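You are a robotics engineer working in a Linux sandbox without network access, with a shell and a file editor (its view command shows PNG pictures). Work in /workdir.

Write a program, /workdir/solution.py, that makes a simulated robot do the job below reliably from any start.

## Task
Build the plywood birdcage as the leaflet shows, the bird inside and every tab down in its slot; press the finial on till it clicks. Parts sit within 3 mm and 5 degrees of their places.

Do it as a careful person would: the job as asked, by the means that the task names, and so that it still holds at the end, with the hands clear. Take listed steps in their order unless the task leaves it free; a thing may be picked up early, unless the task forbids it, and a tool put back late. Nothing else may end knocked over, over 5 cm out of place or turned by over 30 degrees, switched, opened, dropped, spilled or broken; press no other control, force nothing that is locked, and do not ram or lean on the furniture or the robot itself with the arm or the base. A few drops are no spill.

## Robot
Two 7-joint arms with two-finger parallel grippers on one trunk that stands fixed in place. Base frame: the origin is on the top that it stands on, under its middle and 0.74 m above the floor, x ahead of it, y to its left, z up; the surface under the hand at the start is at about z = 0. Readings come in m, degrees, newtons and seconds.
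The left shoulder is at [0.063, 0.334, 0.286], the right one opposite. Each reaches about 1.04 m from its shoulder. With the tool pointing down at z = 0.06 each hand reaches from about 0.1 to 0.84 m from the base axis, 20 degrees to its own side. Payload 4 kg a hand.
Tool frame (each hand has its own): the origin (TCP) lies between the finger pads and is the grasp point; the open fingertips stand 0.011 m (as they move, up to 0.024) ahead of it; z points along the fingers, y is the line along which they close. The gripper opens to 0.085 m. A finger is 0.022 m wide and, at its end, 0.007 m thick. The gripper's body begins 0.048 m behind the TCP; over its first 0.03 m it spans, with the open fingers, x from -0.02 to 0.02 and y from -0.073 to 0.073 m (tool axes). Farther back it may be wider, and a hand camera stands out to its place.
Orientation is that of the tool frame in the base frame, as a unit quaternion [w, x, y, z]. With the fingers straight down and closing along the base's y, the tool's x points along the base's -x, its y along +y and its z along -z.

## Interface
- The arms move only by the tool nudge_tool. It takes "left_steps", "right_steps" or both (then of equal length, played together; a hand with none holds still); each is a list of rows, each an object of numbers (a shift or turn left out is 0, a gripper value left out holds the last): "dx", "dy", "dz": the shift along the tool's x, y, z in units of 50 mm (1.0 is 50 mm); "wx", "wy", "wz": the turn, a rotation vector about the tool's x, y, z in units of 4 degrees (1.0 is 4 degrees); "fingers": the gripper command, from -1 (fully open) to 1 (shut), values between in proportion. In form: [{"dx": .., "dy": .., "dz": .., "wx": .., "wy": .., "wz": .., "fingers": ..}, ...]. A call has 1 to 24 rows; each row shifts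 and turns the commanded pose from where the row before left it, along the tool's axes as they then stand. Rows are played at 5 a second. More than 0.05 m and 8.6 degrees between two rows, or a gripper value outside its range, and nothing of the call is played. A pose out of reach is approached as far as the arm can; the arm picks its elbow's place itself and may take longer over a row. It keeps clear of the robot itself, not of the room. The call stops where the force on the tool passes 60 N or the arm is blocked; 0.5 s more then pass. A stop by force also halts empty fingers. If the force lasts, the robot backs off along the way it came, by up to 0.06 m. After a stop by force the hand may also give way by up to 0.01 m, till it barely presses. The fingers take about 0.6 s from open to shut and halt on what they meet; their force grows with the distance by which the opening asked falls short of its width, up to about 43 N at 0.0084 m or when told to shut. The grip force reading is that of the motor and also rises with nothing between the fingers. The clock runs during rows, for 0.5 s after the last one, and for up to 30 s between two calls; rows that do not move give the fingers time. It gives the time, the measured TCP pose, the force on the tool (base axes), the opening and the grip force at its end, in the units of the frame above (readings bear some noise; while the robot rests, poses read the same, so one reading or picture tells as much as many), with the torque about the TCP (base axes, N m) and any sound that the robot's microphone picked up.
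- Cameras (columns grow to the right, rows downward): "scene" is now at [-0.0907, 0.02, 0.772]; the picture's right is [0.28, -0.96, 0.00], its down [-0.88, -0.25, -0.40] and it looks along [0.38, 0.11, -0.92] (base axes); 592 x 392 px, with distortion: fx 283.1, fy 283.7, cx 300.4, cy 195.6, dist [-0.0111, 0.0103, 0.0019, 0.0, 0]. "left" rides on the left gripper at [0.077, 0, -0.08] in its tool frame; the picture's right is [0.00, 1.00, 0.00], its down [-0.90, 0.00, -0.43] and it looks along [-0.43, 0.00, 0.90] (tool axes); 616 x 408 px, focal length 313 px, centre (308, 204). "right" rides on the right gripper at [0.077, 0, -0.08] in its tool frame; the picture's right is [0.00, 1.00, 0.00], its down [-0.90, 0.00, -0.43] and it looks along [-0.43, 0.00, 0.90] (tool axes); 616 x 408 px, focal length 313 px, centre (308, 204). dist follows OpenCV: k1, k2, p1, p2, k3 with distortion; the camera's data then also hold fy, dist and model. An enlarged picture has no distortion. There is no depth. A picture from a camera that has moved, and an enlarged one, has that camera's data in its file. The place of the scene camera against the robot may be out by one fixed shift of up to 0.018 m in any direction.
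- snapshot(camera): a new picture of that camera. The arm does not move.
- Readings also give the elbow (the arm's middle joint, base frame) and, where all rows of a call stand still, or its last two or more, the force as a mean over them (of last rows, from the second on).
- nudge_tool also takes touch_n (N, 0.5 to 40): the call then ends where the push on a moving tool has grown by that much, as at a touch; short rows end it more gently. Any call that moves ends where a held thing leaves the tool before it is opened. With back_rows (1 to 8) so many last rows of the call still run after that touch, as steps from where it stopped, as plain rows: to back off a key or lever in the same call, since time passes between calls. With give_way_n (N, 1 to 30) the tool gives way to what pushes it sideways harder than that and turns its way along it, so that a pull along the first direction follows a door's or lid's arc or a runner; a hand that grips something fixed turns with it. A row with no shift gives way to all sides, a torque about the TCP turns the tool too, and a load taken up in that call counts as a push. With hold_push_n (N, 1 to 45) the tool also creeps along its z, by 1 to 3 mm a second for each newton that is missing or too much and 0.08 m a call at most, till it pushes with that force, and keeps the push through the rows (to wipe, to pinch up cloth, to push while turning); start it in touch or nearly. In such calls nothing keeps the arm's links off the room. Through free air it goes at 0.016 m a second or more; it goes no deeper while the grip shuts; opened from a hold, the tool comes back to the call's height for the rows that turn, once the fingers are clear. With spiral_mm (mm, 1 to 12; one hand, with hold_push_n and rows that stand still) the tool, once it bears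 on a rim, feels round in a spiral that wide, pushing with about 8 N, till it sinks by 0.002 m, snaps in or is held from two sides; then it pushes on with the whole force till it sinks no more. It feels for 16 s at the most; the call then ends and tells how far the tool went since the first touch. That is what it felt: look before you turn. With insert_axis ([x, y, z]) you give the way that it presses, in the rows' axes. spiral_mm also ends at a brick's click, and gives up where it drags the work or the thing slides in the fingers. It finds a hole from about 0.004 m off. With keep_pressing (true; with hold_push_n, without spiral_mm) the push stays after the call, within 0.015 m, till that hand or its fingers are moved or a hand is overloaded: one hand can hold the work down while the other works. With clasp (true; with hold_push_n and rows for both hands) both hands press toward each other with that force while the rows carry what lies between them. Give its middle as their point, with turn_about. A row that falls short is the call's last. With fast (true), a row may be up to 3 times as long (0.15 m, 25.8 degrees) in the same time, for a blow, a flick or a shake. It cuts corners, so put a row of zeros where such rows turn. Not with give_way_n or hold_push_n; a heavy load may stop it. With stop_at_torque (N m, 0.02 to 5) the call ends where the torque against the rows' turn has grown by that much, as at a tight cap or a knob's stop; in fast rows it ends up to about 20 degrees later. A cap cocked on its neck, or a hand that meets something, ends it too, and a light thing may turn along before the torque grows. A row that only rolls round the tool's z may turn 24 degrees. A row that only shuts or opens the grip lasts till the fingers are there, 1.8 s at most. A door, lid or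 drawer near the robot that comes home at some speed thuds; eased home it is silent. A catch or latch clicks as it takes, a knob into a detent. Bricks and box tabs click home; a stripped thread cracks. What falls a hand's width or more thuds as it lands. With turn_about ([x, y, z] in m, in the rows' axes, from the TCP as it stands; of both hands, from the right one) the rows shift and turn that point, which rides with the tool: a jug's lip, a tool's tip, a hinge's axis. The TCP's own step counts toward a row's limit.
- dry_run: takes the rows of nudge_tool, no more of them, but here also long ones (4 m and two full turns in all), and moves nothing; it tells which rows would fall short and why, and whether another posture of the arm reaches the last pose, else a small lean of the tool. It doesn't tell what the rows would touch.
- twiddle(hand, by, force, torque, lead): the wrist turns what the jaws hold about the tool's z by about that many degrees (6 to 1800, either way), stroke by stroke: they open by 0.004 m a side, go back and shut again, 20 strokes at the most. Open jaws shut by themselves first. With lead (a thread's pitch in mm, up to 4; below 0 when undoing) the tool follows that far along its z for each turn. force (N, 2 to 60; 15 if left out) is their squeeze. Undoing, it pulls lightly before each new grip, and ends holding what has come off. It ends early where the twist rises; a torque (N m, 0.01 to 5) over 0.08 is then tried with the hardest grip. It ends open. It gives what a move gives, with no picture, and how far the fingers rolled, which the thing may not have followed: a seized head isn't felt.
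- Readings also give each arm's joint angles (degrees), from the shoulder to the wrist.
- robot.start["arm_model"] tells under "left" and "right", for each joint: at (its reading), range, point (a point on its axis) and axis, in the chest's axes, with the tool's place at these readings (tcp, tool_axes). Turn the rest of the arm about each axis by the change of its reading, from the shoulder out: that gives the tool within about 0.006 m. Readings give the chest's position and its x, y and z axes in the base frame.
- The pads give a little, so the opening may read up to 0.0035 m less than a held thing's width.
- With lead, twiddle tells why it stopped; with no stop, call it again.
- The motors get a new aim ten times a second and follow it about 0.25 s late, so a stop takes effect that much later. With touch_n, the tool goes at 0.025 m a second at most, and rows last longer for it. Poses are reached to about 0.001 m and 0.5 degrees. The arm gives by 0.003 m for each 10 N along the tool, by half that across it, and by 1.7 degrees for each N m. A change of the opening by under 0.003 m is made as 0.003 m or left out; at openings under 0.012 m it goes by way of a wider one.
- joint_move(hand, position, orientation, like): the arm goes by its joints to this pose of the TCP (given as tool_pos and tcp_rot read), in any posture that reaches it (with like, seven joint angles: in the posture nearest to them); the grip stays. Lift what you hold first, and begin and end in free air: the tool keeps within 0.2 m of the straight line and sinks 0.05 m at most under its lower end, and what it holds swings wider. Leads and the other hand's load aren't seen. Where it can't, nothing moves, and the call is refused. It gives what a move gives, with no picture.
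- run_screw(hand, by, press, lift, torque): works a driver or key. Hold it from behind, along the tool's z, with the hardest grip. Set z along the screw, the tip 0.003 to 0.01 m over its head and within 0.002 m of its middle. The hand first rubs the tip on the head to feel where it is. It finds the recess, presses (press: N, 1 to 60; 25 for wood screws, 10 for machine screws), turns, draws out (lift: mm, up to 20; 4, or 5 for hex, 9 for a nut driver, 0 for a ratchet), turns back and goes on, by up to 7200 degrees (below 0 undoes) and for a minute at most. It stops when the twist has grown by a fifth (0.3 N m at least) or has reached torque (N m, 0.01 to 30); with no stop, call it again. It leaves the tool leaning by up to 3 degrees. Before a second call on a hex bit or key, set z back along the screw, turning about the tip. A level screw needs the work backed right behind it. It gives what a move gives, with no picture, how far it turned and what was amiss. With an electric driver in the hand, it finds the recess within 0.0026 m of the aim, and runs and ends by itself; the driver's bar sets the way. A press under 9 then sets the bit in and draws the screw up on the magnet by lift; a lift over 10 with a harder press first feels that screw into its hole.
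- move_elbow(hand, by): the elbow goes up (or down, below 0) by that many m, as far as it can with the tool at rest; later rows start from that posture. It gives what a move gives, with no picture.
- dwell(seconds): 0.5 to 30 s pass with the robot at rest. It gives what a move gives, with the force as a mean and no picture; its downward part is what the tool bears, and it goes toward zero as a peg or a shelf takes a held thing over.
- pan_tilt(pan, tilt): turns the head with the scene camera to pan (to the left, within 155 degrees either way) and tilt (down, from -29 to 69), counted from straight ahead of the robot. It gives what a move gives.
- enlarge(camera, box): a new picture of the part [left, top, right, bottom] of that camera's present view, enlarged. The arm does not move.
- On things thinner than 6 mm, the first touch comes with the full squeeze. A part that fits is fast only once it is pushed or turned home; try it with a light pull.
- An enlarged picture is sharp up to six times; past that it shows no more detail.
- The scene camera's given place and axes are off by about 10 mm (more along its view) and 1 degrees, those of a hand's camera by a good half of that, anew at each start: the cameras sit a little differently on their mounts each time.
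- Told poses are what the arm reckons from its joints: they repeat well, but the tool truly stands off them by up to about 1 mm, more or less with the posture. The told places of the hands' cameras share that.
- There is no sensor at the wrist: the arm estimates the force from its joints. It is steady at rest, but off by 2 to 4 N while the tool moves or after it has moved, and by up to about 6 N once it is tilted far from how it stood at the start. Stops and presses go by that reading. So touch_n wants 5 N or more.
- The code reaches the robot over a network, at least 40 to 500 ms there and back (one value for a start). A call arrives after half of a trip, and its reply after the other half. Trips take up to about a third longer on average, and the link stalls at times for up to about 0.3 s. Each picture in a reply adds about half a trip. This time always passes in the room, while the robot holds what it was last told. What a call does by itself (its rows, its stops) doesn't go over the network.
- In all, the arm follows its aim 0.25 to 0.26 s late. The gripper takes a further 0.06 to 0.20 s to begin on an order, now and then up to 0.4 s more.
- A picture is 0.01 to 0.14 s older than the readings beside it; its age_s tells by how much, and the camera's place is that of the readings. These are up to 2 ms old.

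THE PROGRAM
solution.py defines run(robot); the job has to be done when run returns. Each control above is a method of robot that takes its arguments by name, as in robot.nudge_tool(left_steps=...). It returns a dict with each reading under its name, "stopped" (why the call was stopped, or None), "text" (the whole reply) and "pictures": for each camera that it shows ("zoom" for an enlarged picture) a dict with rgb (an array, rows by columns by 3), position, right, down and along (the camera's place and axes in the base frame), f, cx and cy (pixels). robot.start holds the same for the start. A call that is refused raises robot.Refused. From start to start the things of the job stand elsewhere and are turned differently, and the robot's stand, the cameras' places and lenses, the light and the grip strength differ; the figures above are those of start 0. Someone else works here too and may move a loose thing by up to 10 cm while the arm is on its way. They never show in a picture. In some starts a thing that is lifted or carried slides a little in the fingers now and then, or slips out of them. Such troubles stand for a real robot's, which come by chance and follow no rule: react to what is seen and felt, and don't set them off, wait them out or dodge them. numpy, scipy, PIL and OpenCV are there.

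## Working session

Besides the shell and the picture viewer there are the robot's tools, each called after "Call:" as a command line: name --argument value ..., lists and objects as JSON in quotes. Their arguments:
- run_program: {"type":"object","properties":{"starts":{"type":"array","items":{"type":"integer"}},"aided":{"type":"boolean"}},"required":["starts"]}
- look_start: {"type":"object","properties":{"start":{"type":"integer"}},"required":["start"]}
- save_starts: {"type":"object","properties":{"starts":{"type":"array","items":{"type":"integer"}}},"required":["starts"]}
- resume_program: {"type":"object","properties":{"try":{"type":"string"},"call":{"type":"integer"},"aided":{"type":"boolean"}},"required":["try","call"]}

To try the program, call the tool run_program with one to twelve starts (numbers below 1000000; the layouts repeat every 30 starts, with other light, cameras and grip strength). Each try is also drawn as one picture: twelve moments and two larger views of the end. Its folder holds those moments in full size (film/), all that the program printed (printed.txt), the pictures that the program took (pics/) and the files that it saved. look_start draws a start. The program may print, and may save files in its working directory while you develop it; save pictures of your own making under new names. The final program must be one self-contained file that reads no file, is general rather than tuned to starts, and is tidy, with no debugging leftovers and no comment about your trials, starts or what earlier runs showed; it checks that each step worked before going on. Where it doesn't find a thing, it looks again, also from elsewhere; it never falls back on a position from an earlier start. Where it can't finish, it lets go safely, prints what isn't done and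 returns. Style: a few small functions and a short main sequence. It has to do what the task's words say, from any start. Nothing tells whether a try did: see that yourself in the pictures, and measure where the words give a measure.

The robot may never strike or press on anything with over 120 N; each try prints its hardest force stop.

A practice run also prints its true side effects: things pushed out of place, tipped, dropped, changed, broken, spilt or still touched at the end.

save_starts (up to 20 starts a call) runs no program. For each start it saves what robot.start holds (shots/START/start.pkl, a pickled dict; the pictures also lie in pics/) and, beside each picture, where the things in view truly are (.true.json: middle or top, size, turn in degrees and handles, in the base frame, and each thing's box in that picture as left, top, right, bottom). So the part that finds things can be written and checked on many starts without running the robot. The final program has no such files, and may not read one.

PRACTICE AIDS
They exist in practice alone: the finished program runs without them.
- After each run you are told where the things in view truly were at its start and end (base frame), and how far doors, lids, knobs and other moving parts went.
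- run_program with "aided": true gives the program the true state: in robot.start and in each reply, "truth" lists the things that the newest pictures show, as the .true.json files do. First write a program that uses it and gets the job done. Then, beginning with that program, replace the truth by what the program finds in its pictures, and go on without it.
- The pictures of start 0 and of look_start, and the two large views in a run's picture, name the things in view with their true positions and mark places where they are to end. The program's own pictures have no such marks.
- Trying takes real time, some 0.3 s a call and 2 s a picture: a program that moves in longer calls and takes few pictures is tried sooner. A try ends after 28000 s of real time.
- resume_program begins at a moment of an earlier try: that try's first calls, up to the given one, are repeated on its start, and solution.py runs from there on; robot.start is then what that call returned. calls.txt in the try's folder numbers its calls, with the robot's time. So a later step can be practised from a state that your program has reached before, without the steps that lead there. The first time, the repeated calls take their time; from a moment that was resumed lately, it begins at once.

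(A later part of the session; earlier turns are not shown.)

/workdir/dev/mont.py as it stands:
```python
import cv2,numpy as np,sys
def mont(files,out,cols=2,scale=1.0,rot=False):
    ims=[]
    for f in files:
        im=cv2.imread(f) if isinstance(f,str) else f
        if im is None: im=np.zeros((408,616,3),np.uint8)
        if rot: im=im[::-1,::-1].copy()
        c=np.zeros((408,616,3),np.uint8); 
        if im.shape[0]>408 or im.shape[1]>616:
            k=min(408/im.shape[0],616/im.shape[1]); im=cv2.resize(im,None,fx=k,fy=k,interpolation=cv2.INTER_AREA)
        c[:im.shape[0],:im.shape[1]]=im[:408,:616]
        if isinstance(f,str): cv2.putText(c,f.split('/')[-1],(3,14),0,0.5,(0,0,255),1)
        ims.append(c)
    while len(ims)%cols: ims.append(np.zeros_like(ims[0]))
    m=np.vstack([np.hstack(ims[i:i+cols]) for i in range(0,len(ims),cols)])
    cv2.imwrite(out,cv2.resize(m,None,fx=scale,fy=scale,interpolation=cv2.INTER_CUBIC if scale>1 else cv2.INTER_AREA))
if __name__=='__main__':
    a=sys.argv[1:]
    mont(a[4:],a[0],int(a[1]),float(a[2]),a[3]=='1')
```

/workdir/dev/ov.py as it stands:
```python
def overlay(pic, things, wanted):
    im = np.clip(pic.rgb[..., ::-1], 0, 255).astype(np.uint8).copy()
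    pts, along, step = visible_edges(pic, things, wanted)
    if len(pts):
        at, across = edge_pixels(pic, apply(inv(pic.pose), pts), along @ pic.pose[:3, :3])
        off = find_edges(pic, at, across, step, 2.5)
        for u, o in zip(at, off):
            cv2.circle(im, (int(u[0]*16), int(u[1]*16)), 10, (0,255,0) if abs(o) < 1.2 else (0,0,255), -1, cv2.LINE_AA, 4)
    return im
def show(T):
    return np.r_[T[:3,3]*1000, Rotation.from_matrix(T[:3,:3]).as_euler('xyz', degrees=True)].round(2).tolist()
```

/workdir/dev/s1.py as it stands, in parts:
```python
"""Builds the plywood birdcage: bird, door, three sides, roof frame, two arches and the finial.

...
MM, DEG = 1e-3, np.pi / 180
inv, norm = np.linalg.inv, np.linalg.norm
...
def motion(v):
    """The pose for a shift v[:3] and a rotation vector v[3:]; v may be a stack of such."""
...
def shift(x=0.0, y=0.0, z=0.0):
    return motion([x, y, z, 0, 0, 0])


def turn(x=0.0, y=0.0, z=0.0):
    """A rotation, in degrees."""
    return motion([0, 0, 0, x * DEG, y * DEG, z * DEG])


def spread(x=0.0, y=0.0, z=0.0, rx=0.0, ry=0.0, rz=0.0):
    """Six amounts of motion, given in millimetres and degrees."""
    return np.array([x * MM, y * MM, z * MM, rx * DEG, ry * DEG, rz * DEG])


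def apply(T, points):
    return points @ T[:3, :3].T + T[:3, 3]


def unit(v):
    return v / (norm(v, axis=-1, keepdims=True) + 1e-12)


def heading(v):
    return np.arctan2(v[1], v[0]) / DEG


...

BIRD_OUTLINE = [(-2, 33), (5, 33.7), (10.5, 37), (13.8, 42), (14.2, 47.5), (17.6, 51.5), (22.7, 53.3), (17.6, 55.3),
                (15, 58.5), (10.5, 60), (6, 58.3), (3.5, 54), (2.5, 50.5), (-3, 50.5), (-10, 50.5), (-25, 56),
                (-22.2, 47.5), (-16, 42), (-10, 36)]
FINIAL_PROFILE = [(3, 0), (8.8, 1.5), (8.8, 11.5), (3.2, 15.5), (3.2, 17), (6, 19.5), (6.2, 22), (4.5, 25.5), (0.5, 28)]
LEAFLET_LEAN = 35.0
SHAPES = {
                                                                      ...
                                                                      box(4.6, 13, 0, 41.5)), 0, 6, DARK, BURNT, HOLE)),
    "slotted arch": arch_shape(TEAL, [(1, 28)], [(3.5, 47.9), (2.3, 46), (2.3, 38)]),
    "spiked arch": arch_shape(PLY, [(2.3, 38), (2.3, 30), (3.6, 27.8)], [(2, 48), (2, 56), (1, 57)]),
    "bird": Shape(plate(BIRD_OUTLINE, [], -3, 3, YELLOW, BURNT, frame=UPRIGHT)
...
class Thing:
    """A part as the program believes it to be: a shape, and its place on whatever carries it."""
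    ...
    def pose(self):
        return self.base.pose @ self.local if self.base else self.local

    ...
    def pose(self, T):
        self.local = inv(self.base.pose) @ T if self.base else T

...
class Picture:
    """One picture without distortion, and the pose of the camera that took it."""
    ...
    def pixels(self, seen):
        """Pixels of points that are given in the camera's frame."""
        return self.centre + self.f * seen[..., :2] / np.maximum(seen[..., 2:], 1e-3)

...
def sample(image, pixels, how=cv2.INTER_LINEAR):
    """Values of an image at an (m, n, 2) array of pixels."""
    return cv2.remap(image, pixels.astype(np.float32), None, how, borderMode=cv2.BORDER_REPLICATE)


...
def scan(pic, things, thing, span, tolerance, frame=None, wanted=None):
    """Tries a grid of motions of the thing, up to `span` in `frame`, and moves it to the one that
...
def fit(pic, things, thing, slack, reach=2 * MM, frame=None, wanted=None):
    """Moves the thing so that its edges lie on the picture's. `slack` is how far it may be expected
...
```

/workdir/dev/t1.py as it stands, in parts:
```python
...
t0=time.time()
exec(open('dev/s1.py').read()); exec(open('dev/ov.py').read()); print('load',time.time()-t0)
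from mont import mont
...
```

```bash
cd /workdir; cat dev/ex1.py; cat tab.py; python3 tab.py; python3 -c "
import pickle,json
s=pickle.load(open('shots/0/start.pkl','rb'))
print({k:v for k,v in s.items() if k not in('pictures','text','arm_model')})
print(json.dumps(s['arm_model']))
for k,p in s['pictures'].items(): print(k,{a:b for a,b in p.items() if a!='rgb'})
"
```

```text
def tr(b,name,near=None):
    L=[t for t in b.last['truth'] if t['name']==name]
    if not L: return None
    return min(L,key=lambda t:np.linalg.norm(np.array(t['centre'])-(near if near is not None else 0)))
def inhand(b,h,name,tag):
    p,R=b.pose(h); t=tr(b,name,p)
    if t: print('  INHAND',name,tag,np.round(R.T@(np.array(t['centre'])-p)*1000,1),'tilt',t['tilt'],'gap',b.last[h+'_finger_gap'],'t',b.last['clock'])
def besty(b,h,p,yaws):
    a=Arm(b.r.start,h); o=[]
    for y in yaws:
        for j7 in(-2,2):
            q,e=a.ik(np.array(p),Rz(y)@DOWN,[0.5,0.4,0,1.6,0,1.1,j7]); o.append((e*100+abs(q[6])+abs(q[2]),y))
    return min(o)[1]
def run(robot):
    import sys; sys.stdout=open('log.txt','w',buffering=1)
    b=Bot(robot)
    goto(b,'left',[0.25,0.55,0.35],Rz(-60)@DOWN)
    goto(b,'right',[0.25,-0.55,0.35],Rz(60)@DOWN)
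    h='right'
    P0=tr(b,'cage plinth')
    for k,(name,z,dz) in enumerate((('yellow bird',0.072,0.004),('cage door',0.105,0),('cage side',0.105,0),('cage side',0.105,0))):
        st=np.array([t for t in robot.start['truth'] if t['name']=='slotted stand'][0]['centre'])
        L=[t for t in b.last['truth'] if t['name']==name and (k==0 or np.linalg.norm(np.array(t['centre'])-st)<0.11)]
        if not L: continue
        t=min(L,key=lambda t:t['centre'][0]); c=np.array(t['centre']); p=np.array([c[0],c[1],z])
        R=Rz(besty(b,h,p,[t['yaw'],t['yaw']+180]))@DOWN
        if not goto(b,h,p+[0,0,0.1],R): continue
        grip(b,h,0.4)
        t2=tr(b,name,c); print('  MOVED?',name,t['centre'],t2['centre'])
        b.move(h,p+[0,0,0.04],R); b.move(h,p,R,step=0.015,touch_n=10)
        grip(b,h,1); inhand(b,h,name,'grasp')
        b.move(h,p+[0,0,0.03],R,step=0.01); inhand(b,h,name,'lift')
        b.move(h,p+[0,0,0.13],R); inhand(b,h,name,'high')
        P=tr(b,'cage plinth'); ya=P['yaw']+90*max(0,k-1)
        q=np.array([*P['centre'][:2],z+dz])+(Rz(ya)@[0,0.042,0] if k else 0)
        R=Rz(besty(b,h,q,[ya,ya+180]))@DOWN
        if not goto(b,h,q+[0,0,0.13],R): continue
        inhand(b,h,name,'over')
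        if b.last[h+'_finger_gap']<0.002: print('  LOST',b.last['text']); continue
        b.move(h,q+[0,0,0.02],R); inhand(b,h,name,'low')
        b.move(h,q-[0,0,0.004],R,step=0.005,touch_n=8); inhand(b,h,name,'touch')
        dzz=b.pose(h)[0][2]-q[2]; print('  ABOVE',dzz,b.last['text'].split('\n')[-2:])
        if dzz>0.004:
            b.last=robot.nudge_tool(right_steps=[{}]*3,hold_push_n=10,spiral_mm=3); print('  SPIRAL',b.pose(h)[0]-q,b.last['text'].split('\n')[-2:]); inhand(b,h,name,'spiral')
        grip(b,h,0.5); b.move(h,q+[0,0,0.13],R); print('  PLACED',tr(b,name,q),tr(b,'cage plinth'))
    print('  END',[(t['name'],t['centre'],t['tilt']) for t in b.last['truth']])
import json,pickle
for s in range(30):
    T=json.load(open(f'shots/{s}/pics/000_scene.true.json'))['things']
    st=pickle.load(open(f'shots/{s}/start.pkl','rb'))
    o=[]
    for t in T:
        n=t['name']
        if n in('cage plinth','slotted stand','parts board','yellow finial','birdcage leaflet'):
            o.append(f"{n.split()[-1][:5]} {t['centre'][0]:.3f},{t['centre'][1]:.3f},{t['yaw']:.0f}"+(f",t{t['tilt']}" if t['tilt'] else ''))
    print(s,' | '.join(o))
0 plint 0.333,0.126,-162 | finia 0.223,0.053,25,t102 | board 0.377,-0.093,-74 | stand 0.261,0.330,-63 | leafl 0.647,0.117,-90
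1 plint 0.395,0.028,3 | finia 0.244,-0.086,122,t102 | board 0.309,-0.222,-103 | leafl 0.592,0.041,-89 | stand 0.324,0.248,-98
2 plint 0.249,0.085,-171 | finia 0.496,-0.203,108,t102 | stand 0.337,0.281,-98 | leafl 0.621,0.073,-84 | board 0.291,-0.090,-88
3 plint 0.268,0.013,155 | finia 0.461,-0.059,-44,t102 | leafl 0.595,-0.029,-90 | board 0.231,-0.198,-86 | stand 0.244,0.240,-109
4 plint 0.356,0.060,131 | finia 0.473,0.001,49,t102 | leafl 0.644,0.065,-92 | board 0.360,-0.147,-84 | stand 0.362,0.280,-65
5 plint 0.304,0.067,-48 | finia 0.156,0.004,49,t102 | leafl 0.553,0.067,-99 | board 0.247,-0.140,-77 | stand 0.263,0.248,-77
6 plint 0.320,0.083,-18 | finia 0.435,0.122,76,t102 | leafl 0.619,0.168,-97 | stand 0.254,0.275,-95 | board 0.381,-0.161,-94
7 plint 0.369,0.125,70 | finia 0.221,0.055,162,t102 | stand 0.305,0.284,-85 | board 0.321,-0.134,-111 | leafl 0.627,0.096,-92
8 plint 0.308,0.079,82 | finia 0.527,-0.227,61,t102 | leafl 0.521,0.022,-89 | stand 0.237,0.235,-93 | board 0.243,-0.134,-66
9 plint 0.237,0.022,40 | finia 0.443,-0.287,-158,t103 | leafl 0.541,-0.020,-95 | board 0.249,-0.182,-84 | stand 0.278,0.240,-115
10 plint 0.213,0.035,90 | finia 0.424,0.027,25,t102 | leafl 0.591,0.042,-89 | stand 0.343,0.209,-109 | board 0.250,-0.196,-80
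11 plint 0.327,0.020,155 | finia 0.381,-0.145,142,t90 | leafl 0.576,-0.020,-89 | stand 0.327,0.180,-90 | board 0.288,-0.159,-94
12 plint 0.214,0.048,133 | finia 0.373,-0.277,29,t102 | board 0.371,-0.169,-94 | leafl 0.641,0.021,-88 | stand 0.336,0.247,-113
13 plint 0.299,0.201,100 | finia 0.360,-0.187,38,t103 | board 0.329,0.000,-86 | leafl 0.591,0.134,-90 | stand 0.283,0.356,-89
14 plint 0.325,0.030,-37 | finia 0.389,-0.283,21,t102 | leafl 0.596,0.036,-90 | board 0.327,-0.163,-85 | stand 0.313,0.201,-90
15 plint 0.427,0.049,-134 | finia 0.313,0.096,-25,t103 | leafl 0.625,0.010,-89 | stand 0.317,0.249,-77 | board 0.322,-0.128,-95
16 plint 0.351,0.020,79 | finia 0.462,-0.012,96,t102 | board 0.330,-0.174,-76 | stand 0.404,0.239,-68 | leafl 0.644,0.110,-90
17 plint 0.323,-0.008,84 | finia 0.417,-0.312,-37,t103 | board 0.378,-0.185,-80 | leafl 0.651,0.007,-90 | stand 0.340,0.174,-82
18 plint 0.304,0.039,-148 | finia 0.321,-0.261,102,t102 | leafl 0.579,0.043,-92 | board 0.315,-0.168,-91 | stand 0.286,0.224,-80
19 plint 0.231,0.068,-162 | finia 0.345,-0.233,-55,t103 | board 0.311,-0.120,-91 | leafl 0.597,0.067,-90 | stand 0.295,0.295,-64
20 plint 0.423,-0.023,34 | finia 0.514,-0.266,-5,t102 | leafl 0.647,0.017,-90 | board 0.283,-0.207,-95 | stand 0.307,0.240,-126
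21 plint 0.308,-0.003,-95 | finia 0.338,-0.295,165,t102 | board 0.331,-0.179,-83 | leafl 0.597,0.017,-90 | stand 0.230,0.205,-108
22 plint 0.218,0.045,108 | finia 0.502,0.043,59,t102 | leafl 0.630,0.005,-90 | stand 0.362,0.235,-76 | board 0.328,-0.174,-76
23 plint 0.204,0.121,16 | finia 0.416,-0.221,168,t102 | leafl 0.610,0.012,-87 | stand 0.339,0.283,-102 | board 0.253,-0.086,-74
24 plint 0.356,0.004,22 | finia 0.357,-0.109,-117,t102 | leafl 0.596,0.143,-91 | board 0.344,-0.190,-84 | stand 0.318,0.176,-94
25 plint 0.222,0.029,-102 | finia 0.463,0.023,29,t102 | leafl 0.599,-0.007,-89 | stand 0.260,0.212,-100 | board 0.270,-0.153,-94
26 plint 0.229,0.058,-36 | finia 0.428,0.044,62,t102 | stand 0.353,0.213,-91 | leafl 0.592,0.045,-91 | board 0.253,-0.115,-92
27 plint 0.282,-0.003,23 | finia 0.169,-0.154,45,t102 | board 0.340,-0.170,-87 | leafl 0.600,0.010,-89 | stand 0.266,0.241,-99
28 plint 0.207,0.057,125 | finia 0.461,-0.034,171,t103 | stand 0.345,0.258,-67 | board 0.361,-0.127,-90 | leafl 0.626,0.028,-93
29 plint 0.334,0.015,169 | finia 0.174,-0.070,-65,t102 | stand 0.288,0.210,-100 | board 0.338,-0.210,-85 | leafl 0.597,0.017,-90
{'stopped': None, 'clock': 0.0, 'left_tool_pos': [0.433, 0.4157, 0.3121], 'left_tcp_rot': [0.0, 0.0, 1.0, 0.0], 'left_contact_force': [0.0, 0.0, 0.0], 'left_moment': [0.0, 0.0, 0.0], 'left_finger_gap': 0.0851, 'left_finger_force': 0.1, 'left_joint angles': [39.0, 18.0, 69.8, 95.2, -17.2, 78.9, -146.7], 'left_elbow': [0.171, 0.2518, 0.6841], 'right_tool_pos': [0.3745, -0.0316, 0.3431], 'right_tcp_rot': [0.0, 0.0, 1.0, 0.0], 'right_contact_force': [0.0, 0.0, 0.0], 'right_moment': [0.0, 0.0, 0.0], 'right_finger_gap': 0.0851, 'right_finger_force': 0.1, 'right_joint angles': [43.9, 16.7, 0.8, 79.9, -0.3, 83.4, 137.0], 'right_elbow': [0.151, -0.25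, 0.689], 'chest position': [0.0002, 0.0, 0.2859], 'chest axes': [[1.0, 0.0, 0.0], [0.0, 1.0, 0.0], [0.0, 0.0, 1.0]], 'head pan, tilt': [16.1, 66.4]}
{"left": {"at": [38.96, 17.99, 69.76, 95.19, -17.17, 78.89, -146.72], "range": [[-175.0, 175.0], [-126.0, 126.0], [-175.0, 175.0], [2.0, 145.0], [-175.0, 175.0], [-117.0, 117.0], [-175.0, 175.0]], "point": [[0.06, 0.33, -0.1283], [0.0634, 0.3342, 0.0], [0.1179, 0.2983, 0.2001], [0.1715, 0.2521, 0.3984], [0.3455, 0.359, 0.3564], [0.4326, 0.4159, 0.3361], [0.4327, 0.4158, 0.1686]], "axis": [[0.0, 0.0, -1.0], [0.6288, 0.7776, 0.0], [0.2401, -0.1942, 0.9511], [-0.4764, 0.8301, 0.2897], [0.8206, 0.5381, -0.1924], [-0.5484, 0.8362, 0.0001], [0.0003, 0.0003, -1.0]], "slides": [false, false, false, false, false, false, false], "tcp": [0.4327, 0.4158, 0.0266], "tool_axes": [[-1.0, 0.0005, -0.0003], [0.0005, 1.0, 0.0003], [0.0003, 0.0003, -1.0]]}, "right": {"at": [43.88, 16.74, 0.83, 79.87, -0.27, 83.4, 136.99], "range": [[-175.0, 175.0], [-126.0, 126.0], [-175.0, 175.0], [2.0, 145.0], [-175.0, 175.0], [-117.0, 117.0], [-175.0, 175.0]], "point": [[0.06, -0.33, -0.1283], [0.0637, -0.3339, 0.0], [0.1118, -0.2965, 0.2015], [0.1511, -0.2498, 0.4029], [0.2981, -0.1038, 0.3789], [0.3748, -0.0318, 0.3667], [0.3747, -0.0317, 0.1993]], "axis": [[0.0, 0.0, 1.0], [-0.6932, 0.7208, 0.0], [-0.2076, -0.1996, -0.9576], [-0.683, 0.7304, -0.0042], [-0.7259, -0.6782, 0.115], [-0.6826, 0.7308, 0.0005], [0.0004, -0.0003, 1.0]], "slides": [false, false, false, false, false, false, false], "tcp": [0.3746, -0.0316, 0.0572], "tool_axes": [[-1.0, -0.0008, 0.0004], [-0.0008, 1.0, 0.0003], [-0.0004, 0.0003, -1.0]]}}
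scene {'position': array([-0.0907,  0.02  ,  0.772 ]), 'right': array([ 0.2772, -0.9608,  0.    ]), 'down': array([-0.8806, -0.254 , -0.4   ]), 'along': array([ 0.3843,  0.1109, -0.9165]), 'f': 283.1, 'cx': 300.4, 'cy': 195.6, 'fy': 283.7, 'dist': array([-0.0111,  0.0103,  0.0019,  0.    ,  0.    ]), 'model': 'radial', 'age_s': 0.036}
right {'position': array([ 0.299 , -0.032 ,  0.4225]), 'right': array([-0.0014,  1.    , -0.0012]), 'down': array([0.9029, 0.0018, 0.4299]), 'along': array([ 4.299e-01, -5.000e-04, -9.029e-01]), 'f': 312.8, 'cx': 308.0, 'cy': 204.0, 'age_s': 0.054}
left {'position': array([0.3553, 0.415 , 0.3918]), 'right': array([-2.e-04,  1.e+00, -1.e-03]), 'down': array([9.024e-01, 6.000e-04, 4.309e-01]), 'along': array([ 4.309e-01, -8.000e-04, -9.024e-01]), 'f': 312.8, 'cx': 308.0, 'cy': 204.0, 'age_s': 0.036}
```

View /workdir/start0/pics/000_scene.png

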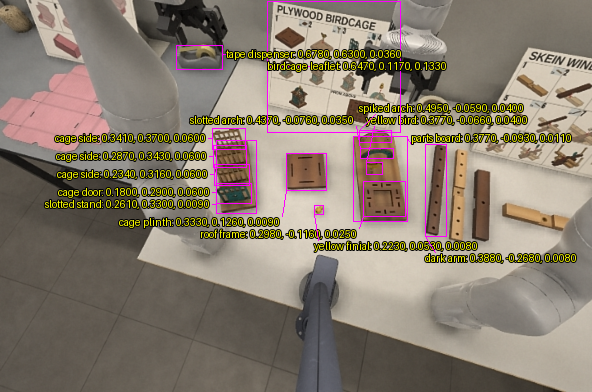

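```bash
cd /workdir; ls runs/005_start0 runs/004_start0 runs/007_start0 runs/003_start1; python3 dev/mont.py pics/a.png 2 1.3 0 runs/005_start0/fin.png runs/005_start0/fin2.png runs/005_start0/fin3.png runs/005_start0/bird.png
```

```text
runs/003_start1:
pics

runs/004_start0:
calls.txt
film
film.png
l0.pkl
l0.png
l1.pkl
l1.png
l2.pkl
l2.png
l3.pkl
l3.png
l4.pkl
l4.png
leaf.pkl
leaf.png
pics
printed.txt
solution.py

runs/005_start0:
arch.pkl
arch.png
arch2.pkl
arch2.png
arch2_w.pkl
arch2_w.png
arch_w.pkl
arch_w.png
bird.pkl
bird.png
bird2.pkl
bird2.png
bird2_w.pkl
bird2_w.png
bird_w.pkl
bird_w.png
calls.txt
door.pkl
door.png
door_w.pkl
door_w.png
film
film.png
fin.pkl
fin.png
fin2.pkl
fin2.png
fin2_w.pkl
fin2_w.png
fin3.pkl
fin3.png
fin3_w.pkl
fin3_w.png
fin_w.pkl
fin_w.png
lf0.pkl
lf0.png
lf0_w.pkl
lf0_w.png
lf1.pkl
lf1.png
lf1_w.pkl
lf1_w.png
lf2.pkl
lf2.png
lf2_w.pkl
lf2_w.png
lf3.pkl
lf3.png
lf3_w.pkl
lf3_w.png
pics
plinth.pkl
plinth.png
plinth2.pkl
plinth2.png
plinth2_w.pkl
plinth2_w.png
plinth_w.pkl
plinth_w.png
printed.txt
roof.pkl
roof.png
roof2.pkl
roof2.png
roof2_w.pkl
roof2_w.png
roof_w.pkl
roof_w.png
side.pkl
side.png
side2.pkl
side2.png
side2_w.pkl
side2_w.png
side_w.pkl
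side_w.png
solution.py

runs/007_start0:
caged_held.pkl
caged_held.png
caged_pre.pkl
caged_pre.png
caged_side.pkl
caged_side.png
caged_side2.pkl
caged_side2.png
calls.txt
film
film.png
open_r.pkl
open_r.png
pics
printed.txt
rooff_held.pkl
rooff_held.png
rooff_pre.pkl
rooff_pre.png
rooff_side.pkl
rooff_side.png
rooff_side2.pkl
rooff_side2.png
slotteda_held.pkl
slotteda_held.png
slotteda_pre.pkl
slotteda_pre.png
slotteda_side.pkl
slotteda_side.png
slotteda_side2.pkl
slotteda_side2.png
solution.py
spikeda_held.pkl
spikeda_held.png
spikeda_pre.pkl
spikeda_pre.png
spikeda_side.pkl
spikeda_side.png
spikeda_side2.pkl
spikeda_side2.png
yellowb_held.pkl
yellowb_held.png
yellowb_pre.pkl
yellowb_pre.png
yellowb_side.pkl
yellowb_side.png
yellowb_side2.pkl
yellowb_side2.png
```

View /workdir/pics/a.png

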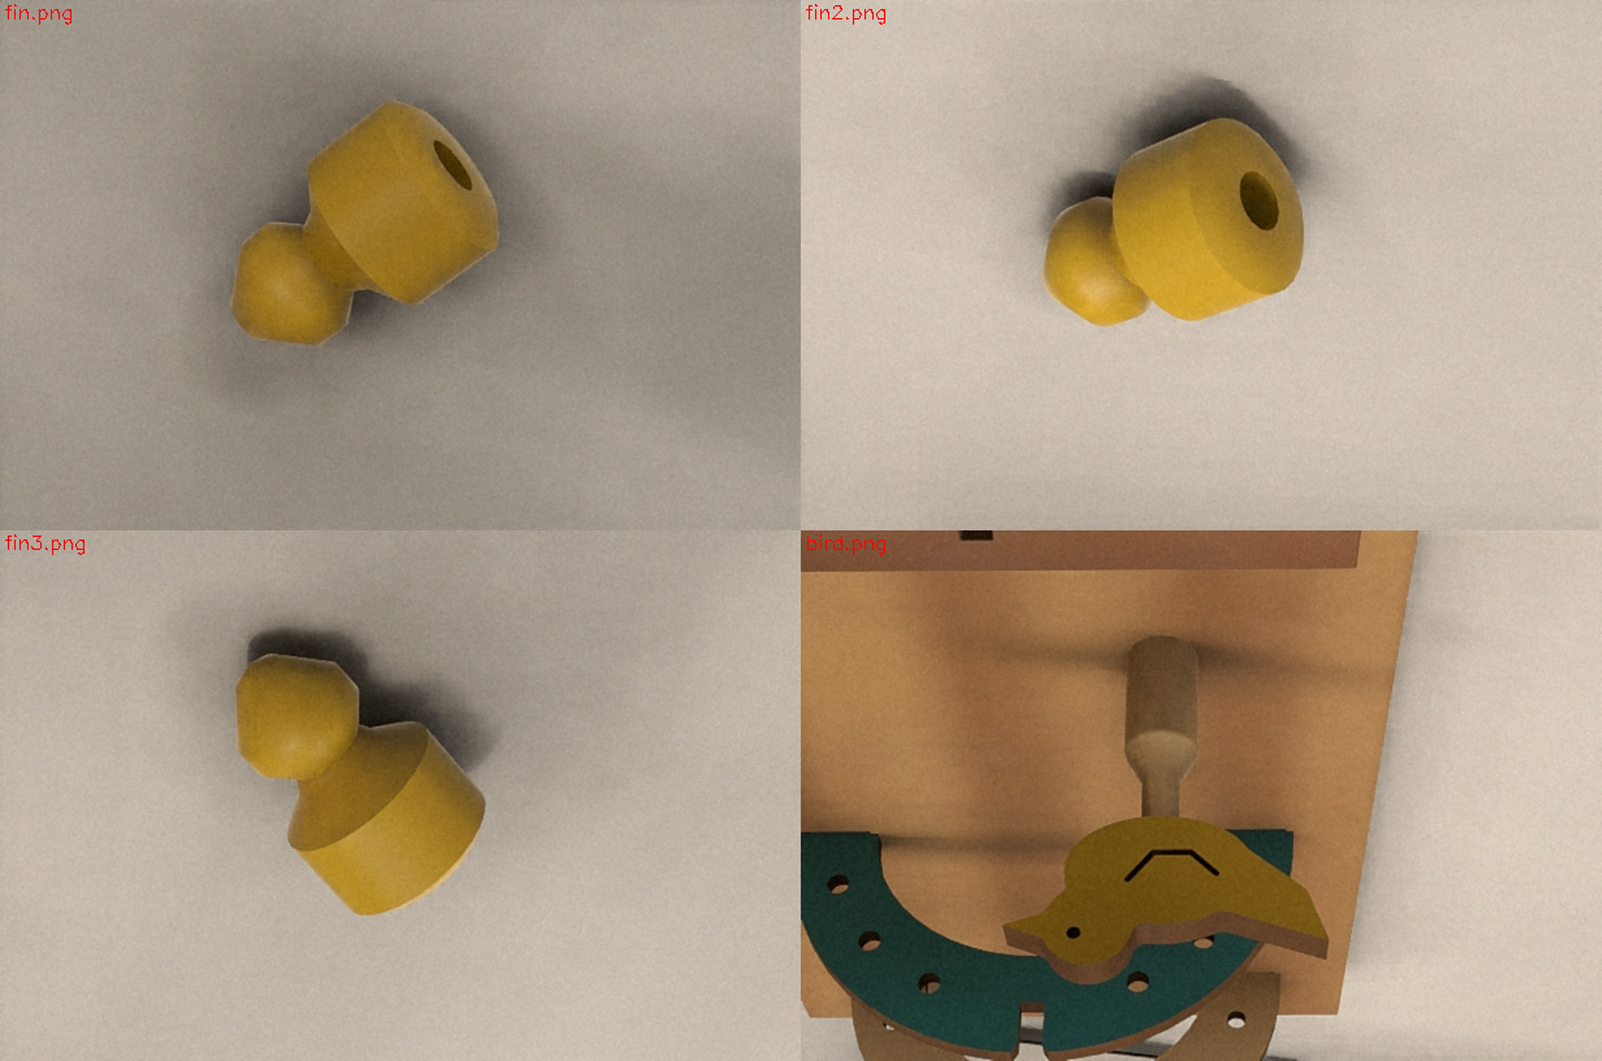

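```bash
cd /workdir; cat > dev/t2.py <<'E'
import sys,pickle,time; sys.path.insert(0,'dev')
exec(open('dev/s1.py').read()); exec(open('dev/ov.py').read())
from mont import mont
np.set_printoptions(precision=2,suppress=True,linewidth=150)
L=lambda n:pickle.load(open(n+'.pkl','rb'))
MR=motion(spread(4.377,-0.573,-13.3,-0.7,0.195,0.579))
pics=[Picture(L('runs/005_start0/'+n),MR) for n in('fin','fin2','fin3')]
C=[]
for p in pics:
    r,g,b=p.rgb.transpose(2,0,1); y=cv2.GaussianBlur((r+g)/2-b,(0,0),1)/(cv2.GaussianBlur((r+g)/2,(0,0),1)+10)
    m=cv2.resize(y,None,fx=4,fy=4)>0.36
    c=max(cv2.findContours(m.astype(np.uint8),0,1)[0],key=len)[::12,0]; c=(c+.5)/4-.5; C.append(c)
def sd(prof,r,z):
    P=np.vstack([[0,prof[0,1]],prof,[0,prof[-1,1]]]); q=np.stack([r,z],-1)[...,None,:]
    a,b=P[:-1],P[1:]; t=np.clip(((q-a)*(b-a)).sum(-1)/((b-a)**2).sum(-1),0,1); d=norm(q-a-t[...,None]*(b-a),axis=-1).min(-1)
    inside=(r<np.interp(z,prof[:,1],prof[:,0]))&(z>prof[0,1])&(z<prof[-1,1])
    return np.where(inside,-d,d)
p0=np.array([(3,0),(9,2),(9,12),(4,16.5),(6,20),(5.5,24),(2.5,27.5)],float)
T0=shift(.223,.053,.008)@turn(z=-30-180*0)@turn(y=102)@shift(z=-.014)
def res(x,T0):
    prof=p0+x[:14].reshape(-1,2); T=T0@motion(np.r_[x[14:17]*MM,x[17:19]*DEG,0]); o=[]
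    for k,(p,c) in enumerate(zip(pics,C)):
        A=inv(T)@p.pose@shift(*(x[19+2*k:21+2*k]*MM),0); rays=unit(np.c_[(c-p.centre)/p.f,np.ones(len(c))])@A[:3,:3].T; O=A[:3,3]*1000
        t0=((np.array([0,0,14])-O)*rays).sum(1); t=t0[:,None]+np.linspace(-14,14,113); Q=O+t[...,None]*rays[:,None]
        o.append(sd(prof,norm(Q[...,:2],axis=-1),Q[...,2]).min(1))
    return np.concatenate(o+[x[19:]*.3,x[:14]*.05,x[:2]*10])
best=None
for hd in(-30,):
    T0=shift(.223,.053,.008)@turn(z=hd)@turn(y=102)@shift(z=-.014)
    r=least_squares(res,np.zeros(25),args=(T0,),diff_step=None,x_scale=1,loss='soft_l1',f_scale=.2,max_nfev=40)
    print(hd,np.abs(r.fun).mean(),(p0+r.x[:14].reshape(-1,2)).round(2).tolist(),r.x[14:]); T=T0@motion(np.r_[r.x[14:17]*MM,r.x[17:19]*DEG,0]); print(T[:3,2],np.degrees(np.arccos(T[2,2])),heading(T[:3,2]),T[:3,3]*1000,apply(T,np.array([0,0,.014]))*1000)
# bird
stand=Thing('stand',None,shift(.261,.33)@turn(z=-63)); board=Thing('board',None,shift(.377,-.093)@turn(z=-74))
W=[board,Thing('bird',board,shift(-.025,.0075,.014)),Thing('roof frame',board,shift(0,-.0825,.022)),Thing('slotted arch',board,shift(0,.0625,.014)),Thing('spiked arch',board,shift(0,.1225,.014))]
ims=[]
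for n in('bird','bird2'):
    pic=Picture(L('runs/005_start0/'+n),MR)
    print(scan(pic,W,board,spread(10,10,0,0,0,4),2*MM),fit(pic,W,board,spread(5,5,2,.3,.3,3),wanted=[W[0]]+W[2:]))
    B=W[1].pose; s=np.sign((inv(B)@pic.pose)[1,3])
    X,Z=np.meshgrid(np.linspace(-30,30,601),np.linspace(65,-5,701)); P=apply(inv(pic.pose)@B,np.stack([X,0*X+3*s,Z],-1)*MM)
    im=sample(pic.rgb,pic.pixels(P))[...,::-1].astype(np.uint8).copy()
    for g in range(0,701,50): cv2.line(im,(g,0),(g,700),(255,255,255),1); cv2.line(im,(0,g),(600,g),(255,255,255),1); cv2.putText(im,str(g//10-30),(g+2,12),0,.4,(0,0,255)); cv2.putText(im,str(65-g//10),(2,g-2),0,.4,(0,0,255))
    cv2.polylines(im,[np.array([((x+30)*10,(65-z)*10) for x,z in BIRD_OUTLINE],np.int32)],True,(0,255,0))
    ims.append(im)
cv2.imwrite('pics/a.png',np.hstack(ims))
E
time python3 dev/t2.py
```

```text
-30 0.08651604069563054 [[3.0, 0.0], [8.84, 2.04], [8.82, 11.7], [3.51, 15.96], [6.43, 20.22], [6.31, 22.95], [2.32, 27.93]] [ 0.08 -0.92  0.25 -3.67  1.32 -0.03  0.63  0.18  0.56  0.43  1.05]
[ 0.87 -0.43 -0.23] 103.290799413776 -26.225257860051457 [210.88  58.94  10.78] [223.1   52.92   7.56]
0.8812993163726829 0.8429561200923787
0.7069229182585107 0.9574468085106383
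real	0m26.775s
user	0m28.385s
sys	0m0.217s
```

View /workdir/pics/a.png

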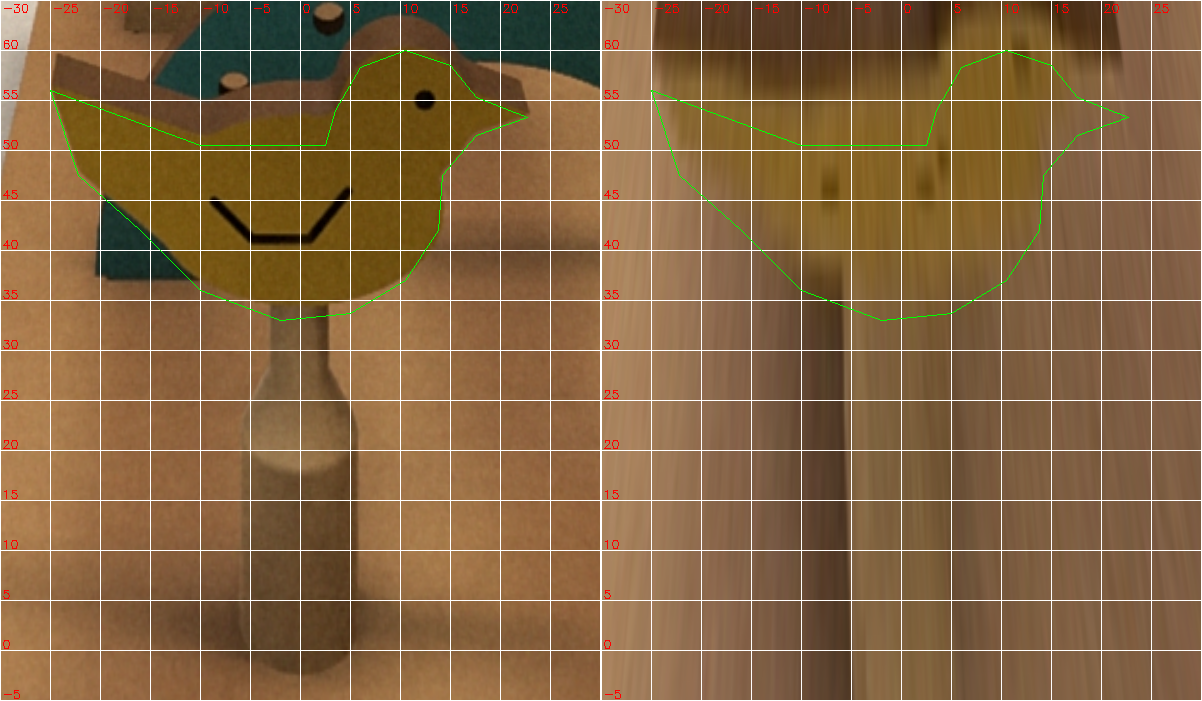

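```bash
cd /workdir; python3 - <<'E'
import re
s=open('dev/s1.py').read()
a=s.index('BIRD_OUTLINE = '); b=s.index('LEAFLET_LEAN =')
s=s[:a]+'''BIRD_OUTLINE = [(-1, 34.5), (5, 35), (10, 37.3), (13, 40.5), (14, 44), (14, 47.7), (17, 51.4), (22.7, 53.3), (17, 55.3),
                (14.5, 58.7), (10.5, 60), (6.5, 58.8), (4, 56), (3.2, 53.3), (-3, 53.3), (-9.5, 51.5), (-25, 56),
                (-22, 48), (-14.5, 41.5), (-11, 37.8), (-6, 35.2)]
FINIAL_PROFILE = [(3, 0), (8.9, 2), (8.9, 11.7), (3.5, 16), (6.5, 20.2), (6.4, 23), (2.3, 28)]
'''+s[b:]
open('dev/s1.py','w').write(s)
E
python3 dev/mont.py pics/a.png 3 1 0 runs/005_start0/door.png runs/007_start0/caged_pre.png runs/007_start0/caged_held.png runs/007_start0/caged_side.png runs/006_start0/cal_right0.png runs/007_start0/open_r.png runs/005_start0/lf0.png runs/005_start0/lf1.png runs/005_start0/lf2.png; tail -32 runs/006_start0/solution.py
```

```text
    t=b.last['clock']
    try:
        b.last=b.r.joint_move(hand=h,position=[float(x) for x in p],orientation=[float(x) for x in R2quat(R)],like=[float(x) for x in np.degrees(best[1])])
    except b.r.Refused as ex:
        print('REFUSED',h,p,np.degrees(best[1]).round(),best[2],ex); return False
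    q,Q=b.pose(h)
    print(h,'jm dt %.1f'%(b.last['clock']-t),b.last['stopped'],'err',np.round((q-p)*1000,2),np.round(np.degrees(Rot.from_matrix(Q@R.T).as_rotvec()),2),'want',np.degrees(best[1]).round(),'J',b.last[h+'_joint angles'])
    return True
def zoom(b,h,P,rad,name,cam=None):
    """one enlarged picture around P with the nominal mount"""
    p,R=b.pose(h); C=R@CAMR
    pic=dict(position=p+R@CAMP,right=C[:,0],down=C[:,1],along=C[:,2],f=b.r.start['pictures'][h]['f'],cx=308,cy=204)
    u,v=proj(pic,P)[0]; d=(np.array(P)-pic['position'])@pic['along']; r=pic['f']*rad/d
    box=[max(0,u-r*1.5),max(0,v-r),min(616,u+r*1.5),min(408,v+r)]
    r=b.r.enlarge(camera=h,box=[int(x) for x in box]); z=r['pictures']['zoom']
    z['tool']=(p,R); z['J']=b.last[h+'_joint angles']; z['box']=box; z['hand']=h; save(name,z)
    return z
def run(robot):
    b=Bot(robot)
    T={t['name']:t for t in robot.start['truth']}
    P=np.array(T['cage plinth']['centre']); P[2]=0.018
    park={'left':([0.25,0.55,0.35],Rz(90)@DOWN),'right':([0.25,-0.55,0.35],Rz(-90)@DOWN)}
    goto(b,'left',*park['left'])
    for h,azs in(('right',(0,-60,-120,-180,-240)),('left',(0,60,120,180,240))):
        k=0
        for az in azs:
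            for el,dist in((64.5,0.28),(88,0.24)):
                p,R=campose(P,dist,az,el)
                if goto(b,h,p,R):
                    zoom(b,h,P,0.085,f'cal_{h}{k}'); k+=1
        save('w_'+h,robot.snapshot(camera=h)['pictures'][h])
        goto(b,h,*park[h])
```

View /workdir/pics/a.png

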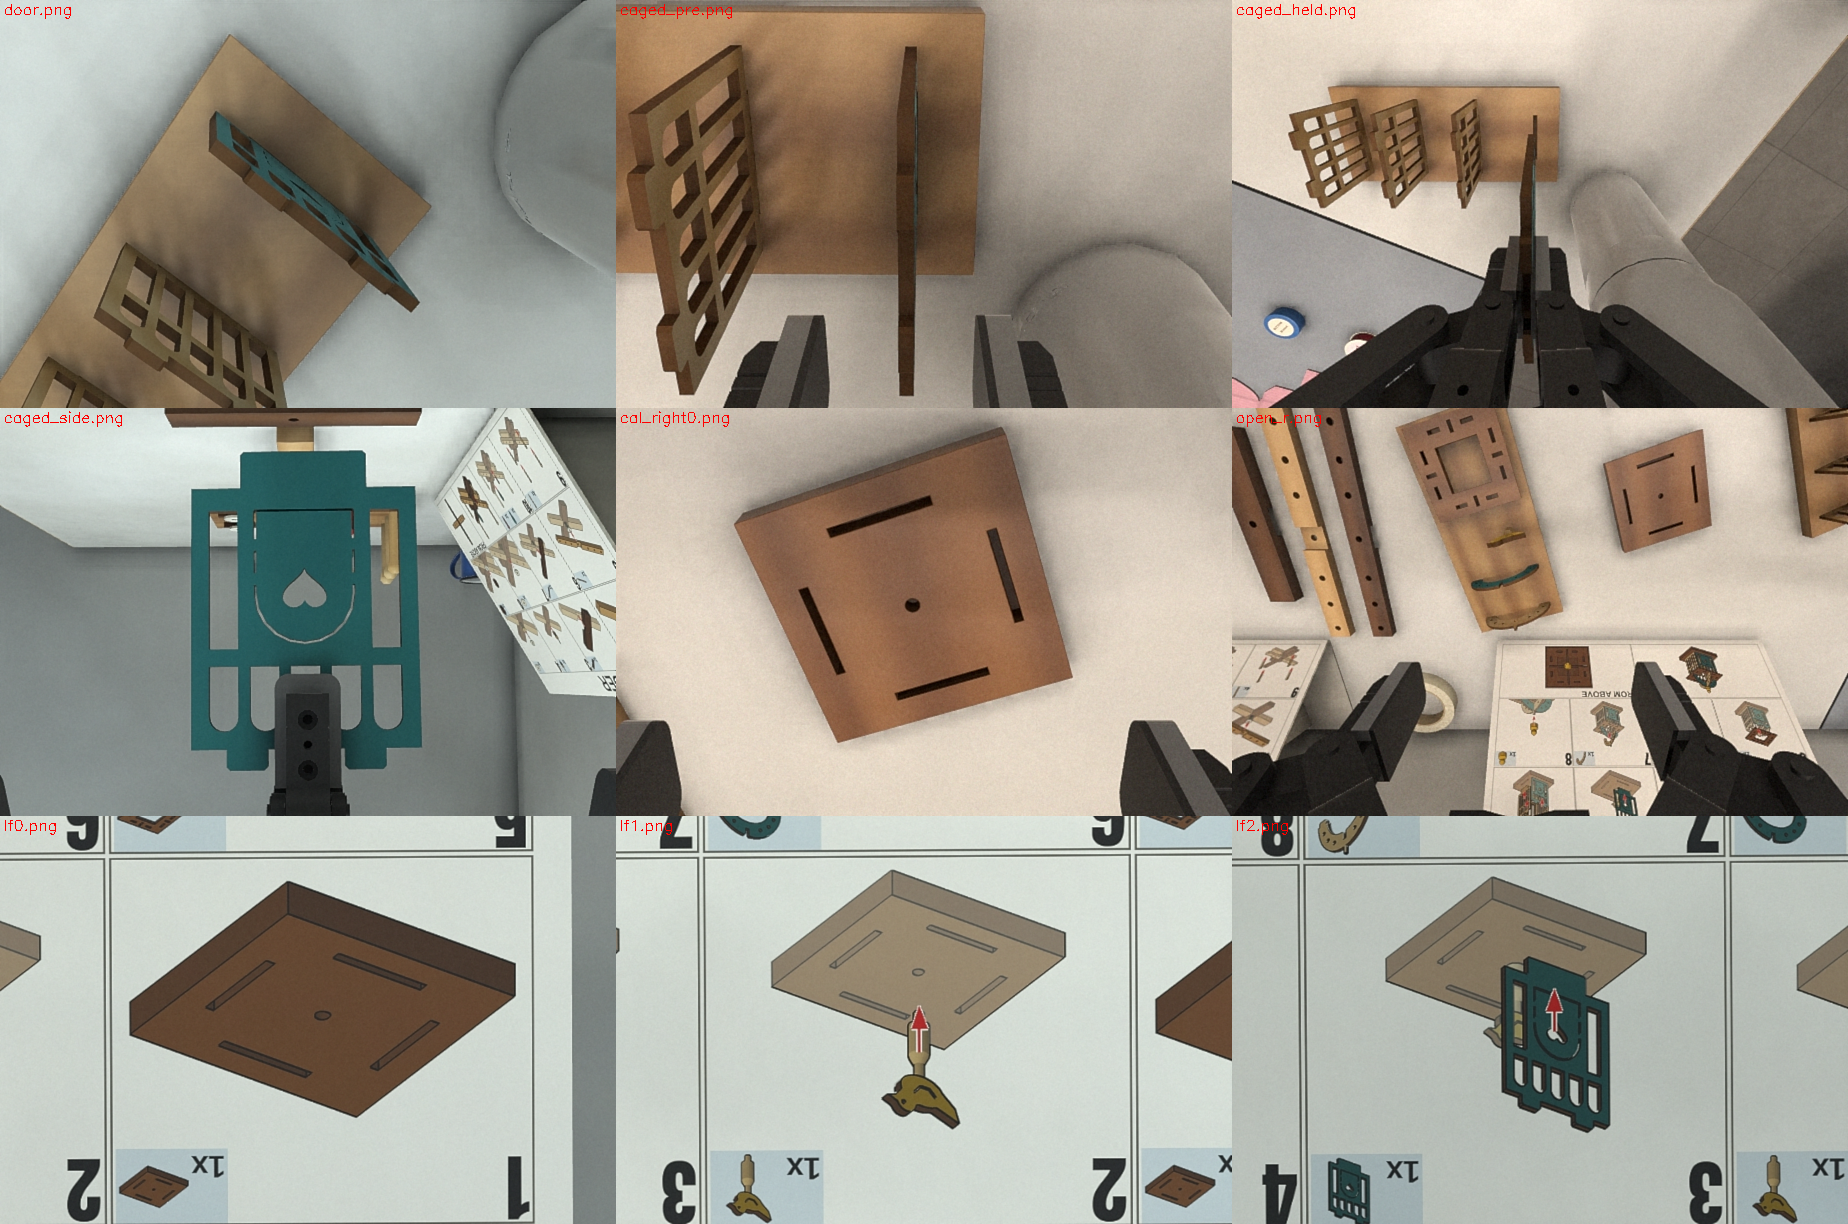

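```bash
cd /workdir; python3 dev/mont.py pics/a.png 3 1 0 runs/005_start0/roof.png runs/005_start0/roof2.png runs/007_start0/rooff_pre.png runs/007_start0/yellowb_held.png runs/007_start0/slotteda_held.png runs/007_start0/spikeda_held.png; tail -12 runs/010_start8/log.txt | cut -c1-700; head -5 runs/010_start8/calls.txt | cut -c1-300; ls runs/007_start0/pics | head; grep -h -i -A3 "LOST\|STOP " runs/010_start8/log.txt | cut -c1-400 | head -20
```

```text
  INHAND cage side over [ 0.5 -0.2 44.4] tilt 0 gap 0.004 t 93.4
right err mm [-0.59  0.95 -0.2 ] deg [0.25 0.06 0.13] F [0.1, 0.8, 1.6] J [52.8, 35.8, -2.0, 92.0, 1.3, 52.0, 26.8] []
  INHAND cage side low [ 0.7 -0.  43.8] tilt 0 gap 0.004 t 94.7
STOP stopped in row 4 (right hand): the force on the tool changed by as much as was asked; the commanded pose now lies on the row's line, as far along as the tool got
right err mm [ 0.21 -0.35 14.7 ] deg [ 0.    0.   -0.44] F [-0.5, 1.4, -0.2] J [52.8, 36.6, -1.9, 92.6, 1.5, 50.8, 26.3] []
  INHAND cage side touch [ 1.2  0.  44.7] tilt 0 gap 0.004 t 96.1
  ABOVE 0.010700000000000001 ['head pan, tilt: [2.1, 62.2]', "stopped in row 4 (right hand): the force on the tool changed by as much as was asked; the commanded pose now lies on the row's line, as far along as the tool got"]
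  SPIRAL [-9.12588871e-05  1.34527024e-03 -3.00000000e-04] ['head pan, tilt: [2.1, 62.2]', 'stopped in row 3 (right hand): it sank and bears again, or is held from two sides; the commanded pose is now the measured one']
  INHAND cage side spiral [ 0.5 -0.  44.7] tilt 1 gap 0.004 t 99.7
right grip 0.5 gap 0.0209 f 0.0 F [-0.6, 0.0, 1.1] None
right err mm [-0.49 -0.85  0.  ] deg [-0.01 -0.16 -0.19] F [-0.6, 0.6, 0.5] J [52.0, 28.4, -3.4, 82.5, 1.8, 69.2, 26.2] []
  PLACED {'name': 'cage side', 'centre': [0.347, 0.073, 0.06], 'size': [0.078, 0.004, 0.11], 'yaw': -98.0, 'tilt': 0, 'foot_top_z': [0.005, 0.115]} {'name': 'cage plinth', 'centre': [0.306, 0.079, 0.009], 'size': [0.116, 0.116, 0.018], 'yaw': 82.0, 'tilt': 0, 'foot_top_z': [0.0, 0.018]}
1 11.1 s joint_move
2 22.4 s joint_move
3 29.9 s joint_move
4 31.4 s nudge_tool
5 32.4 s nudge_tool
000_left.json
000_left.png
000_right.json
000_right.png
000_scene.json
000_scene.png
001_right.json
001_right.png
007_zoom.json
007_zoom.png
STOP stopped in row 5 (right hand): the force on the tool changed by as much as was asked; the commanded pose now lies on the row's line, as far along as the tool got
right err mm [-0.4 -0.8  3.8] deg [-0.15  0.17 -0.19] F [-0.7, 2.6, 0.6] J [57.7, 38.7, -1.4, 98.0, 1.3, 43.5, 22.1] []
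  INHAND yellow bird touch [-0.2 -0.5 31.8] tilt 0 gap 0.0061 t 44.8
  ABOVE -0.00019999999999999185 ['head pan, tilt: [2.1, 62.2]', "stopped in row 5 (right hand): the force on the tool changed by as much as was asked; the commanded pose now lies on the row's line, as far along as the tool got"]
--
  LOST clock: 57.2
left_tool_pos: [0.2503, 0.5498, 0.35]
left_tcp_rot: [-0.001, 0.502, 0.865, 0.0]
left_contact_force: [0.4, 0.2, 0.7]
--
STOP stopped in row 5 (right hand): the force on the tool changed by as much as was asked; the commanded pose now lies on the row's line, as far along as the tool got
right err mm [0.75 0.09 4.3 ] deg [0.12 0.11 0.09] F [-0.3, 0.9, 1.1] J [56.6, 31.8, 0.5, 104.8, -0.6, 43.3, -63.7] []
  INHAND cage side touch [ 0.3  0.6 45.3] tilt 0 gap 0.004 t 75.5
  ABOVE 0.0003000000000000086 ['head pan, tilt: [2.1, 62.2]', "stopped in row 5 (right hand): the force on the tool changed by as much as was asked; the commanded pose now lies on the row's line, as far along as the tool got"]
--
STOP stopped in row 4 (right hand): the force on the tool changed by as much as was asked; the commanded pose now lies on the row's line, as far along as the tool got
right err mm [ 0.21 -0.35 14.7 ] deg [ 0.    0.   -0.44] F [-0.5, 1.4, -0.2] J [52.8, 36.6, -1.9, 92.6, 1.5, 50.8, 26.3] []
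  INHAND cage side touch [ 1.2  0.  44.7] tilt 0 gap 0.004 t 96.1
  ABOVE 0.010700000000000001 ['head pan, tilt: [2.1, 62.2]', "stopped in row 4 (right hand): the force on the tool changed by as much as was asked; the commanded pose now lies on the row's line, as far along as the tool got"]
```

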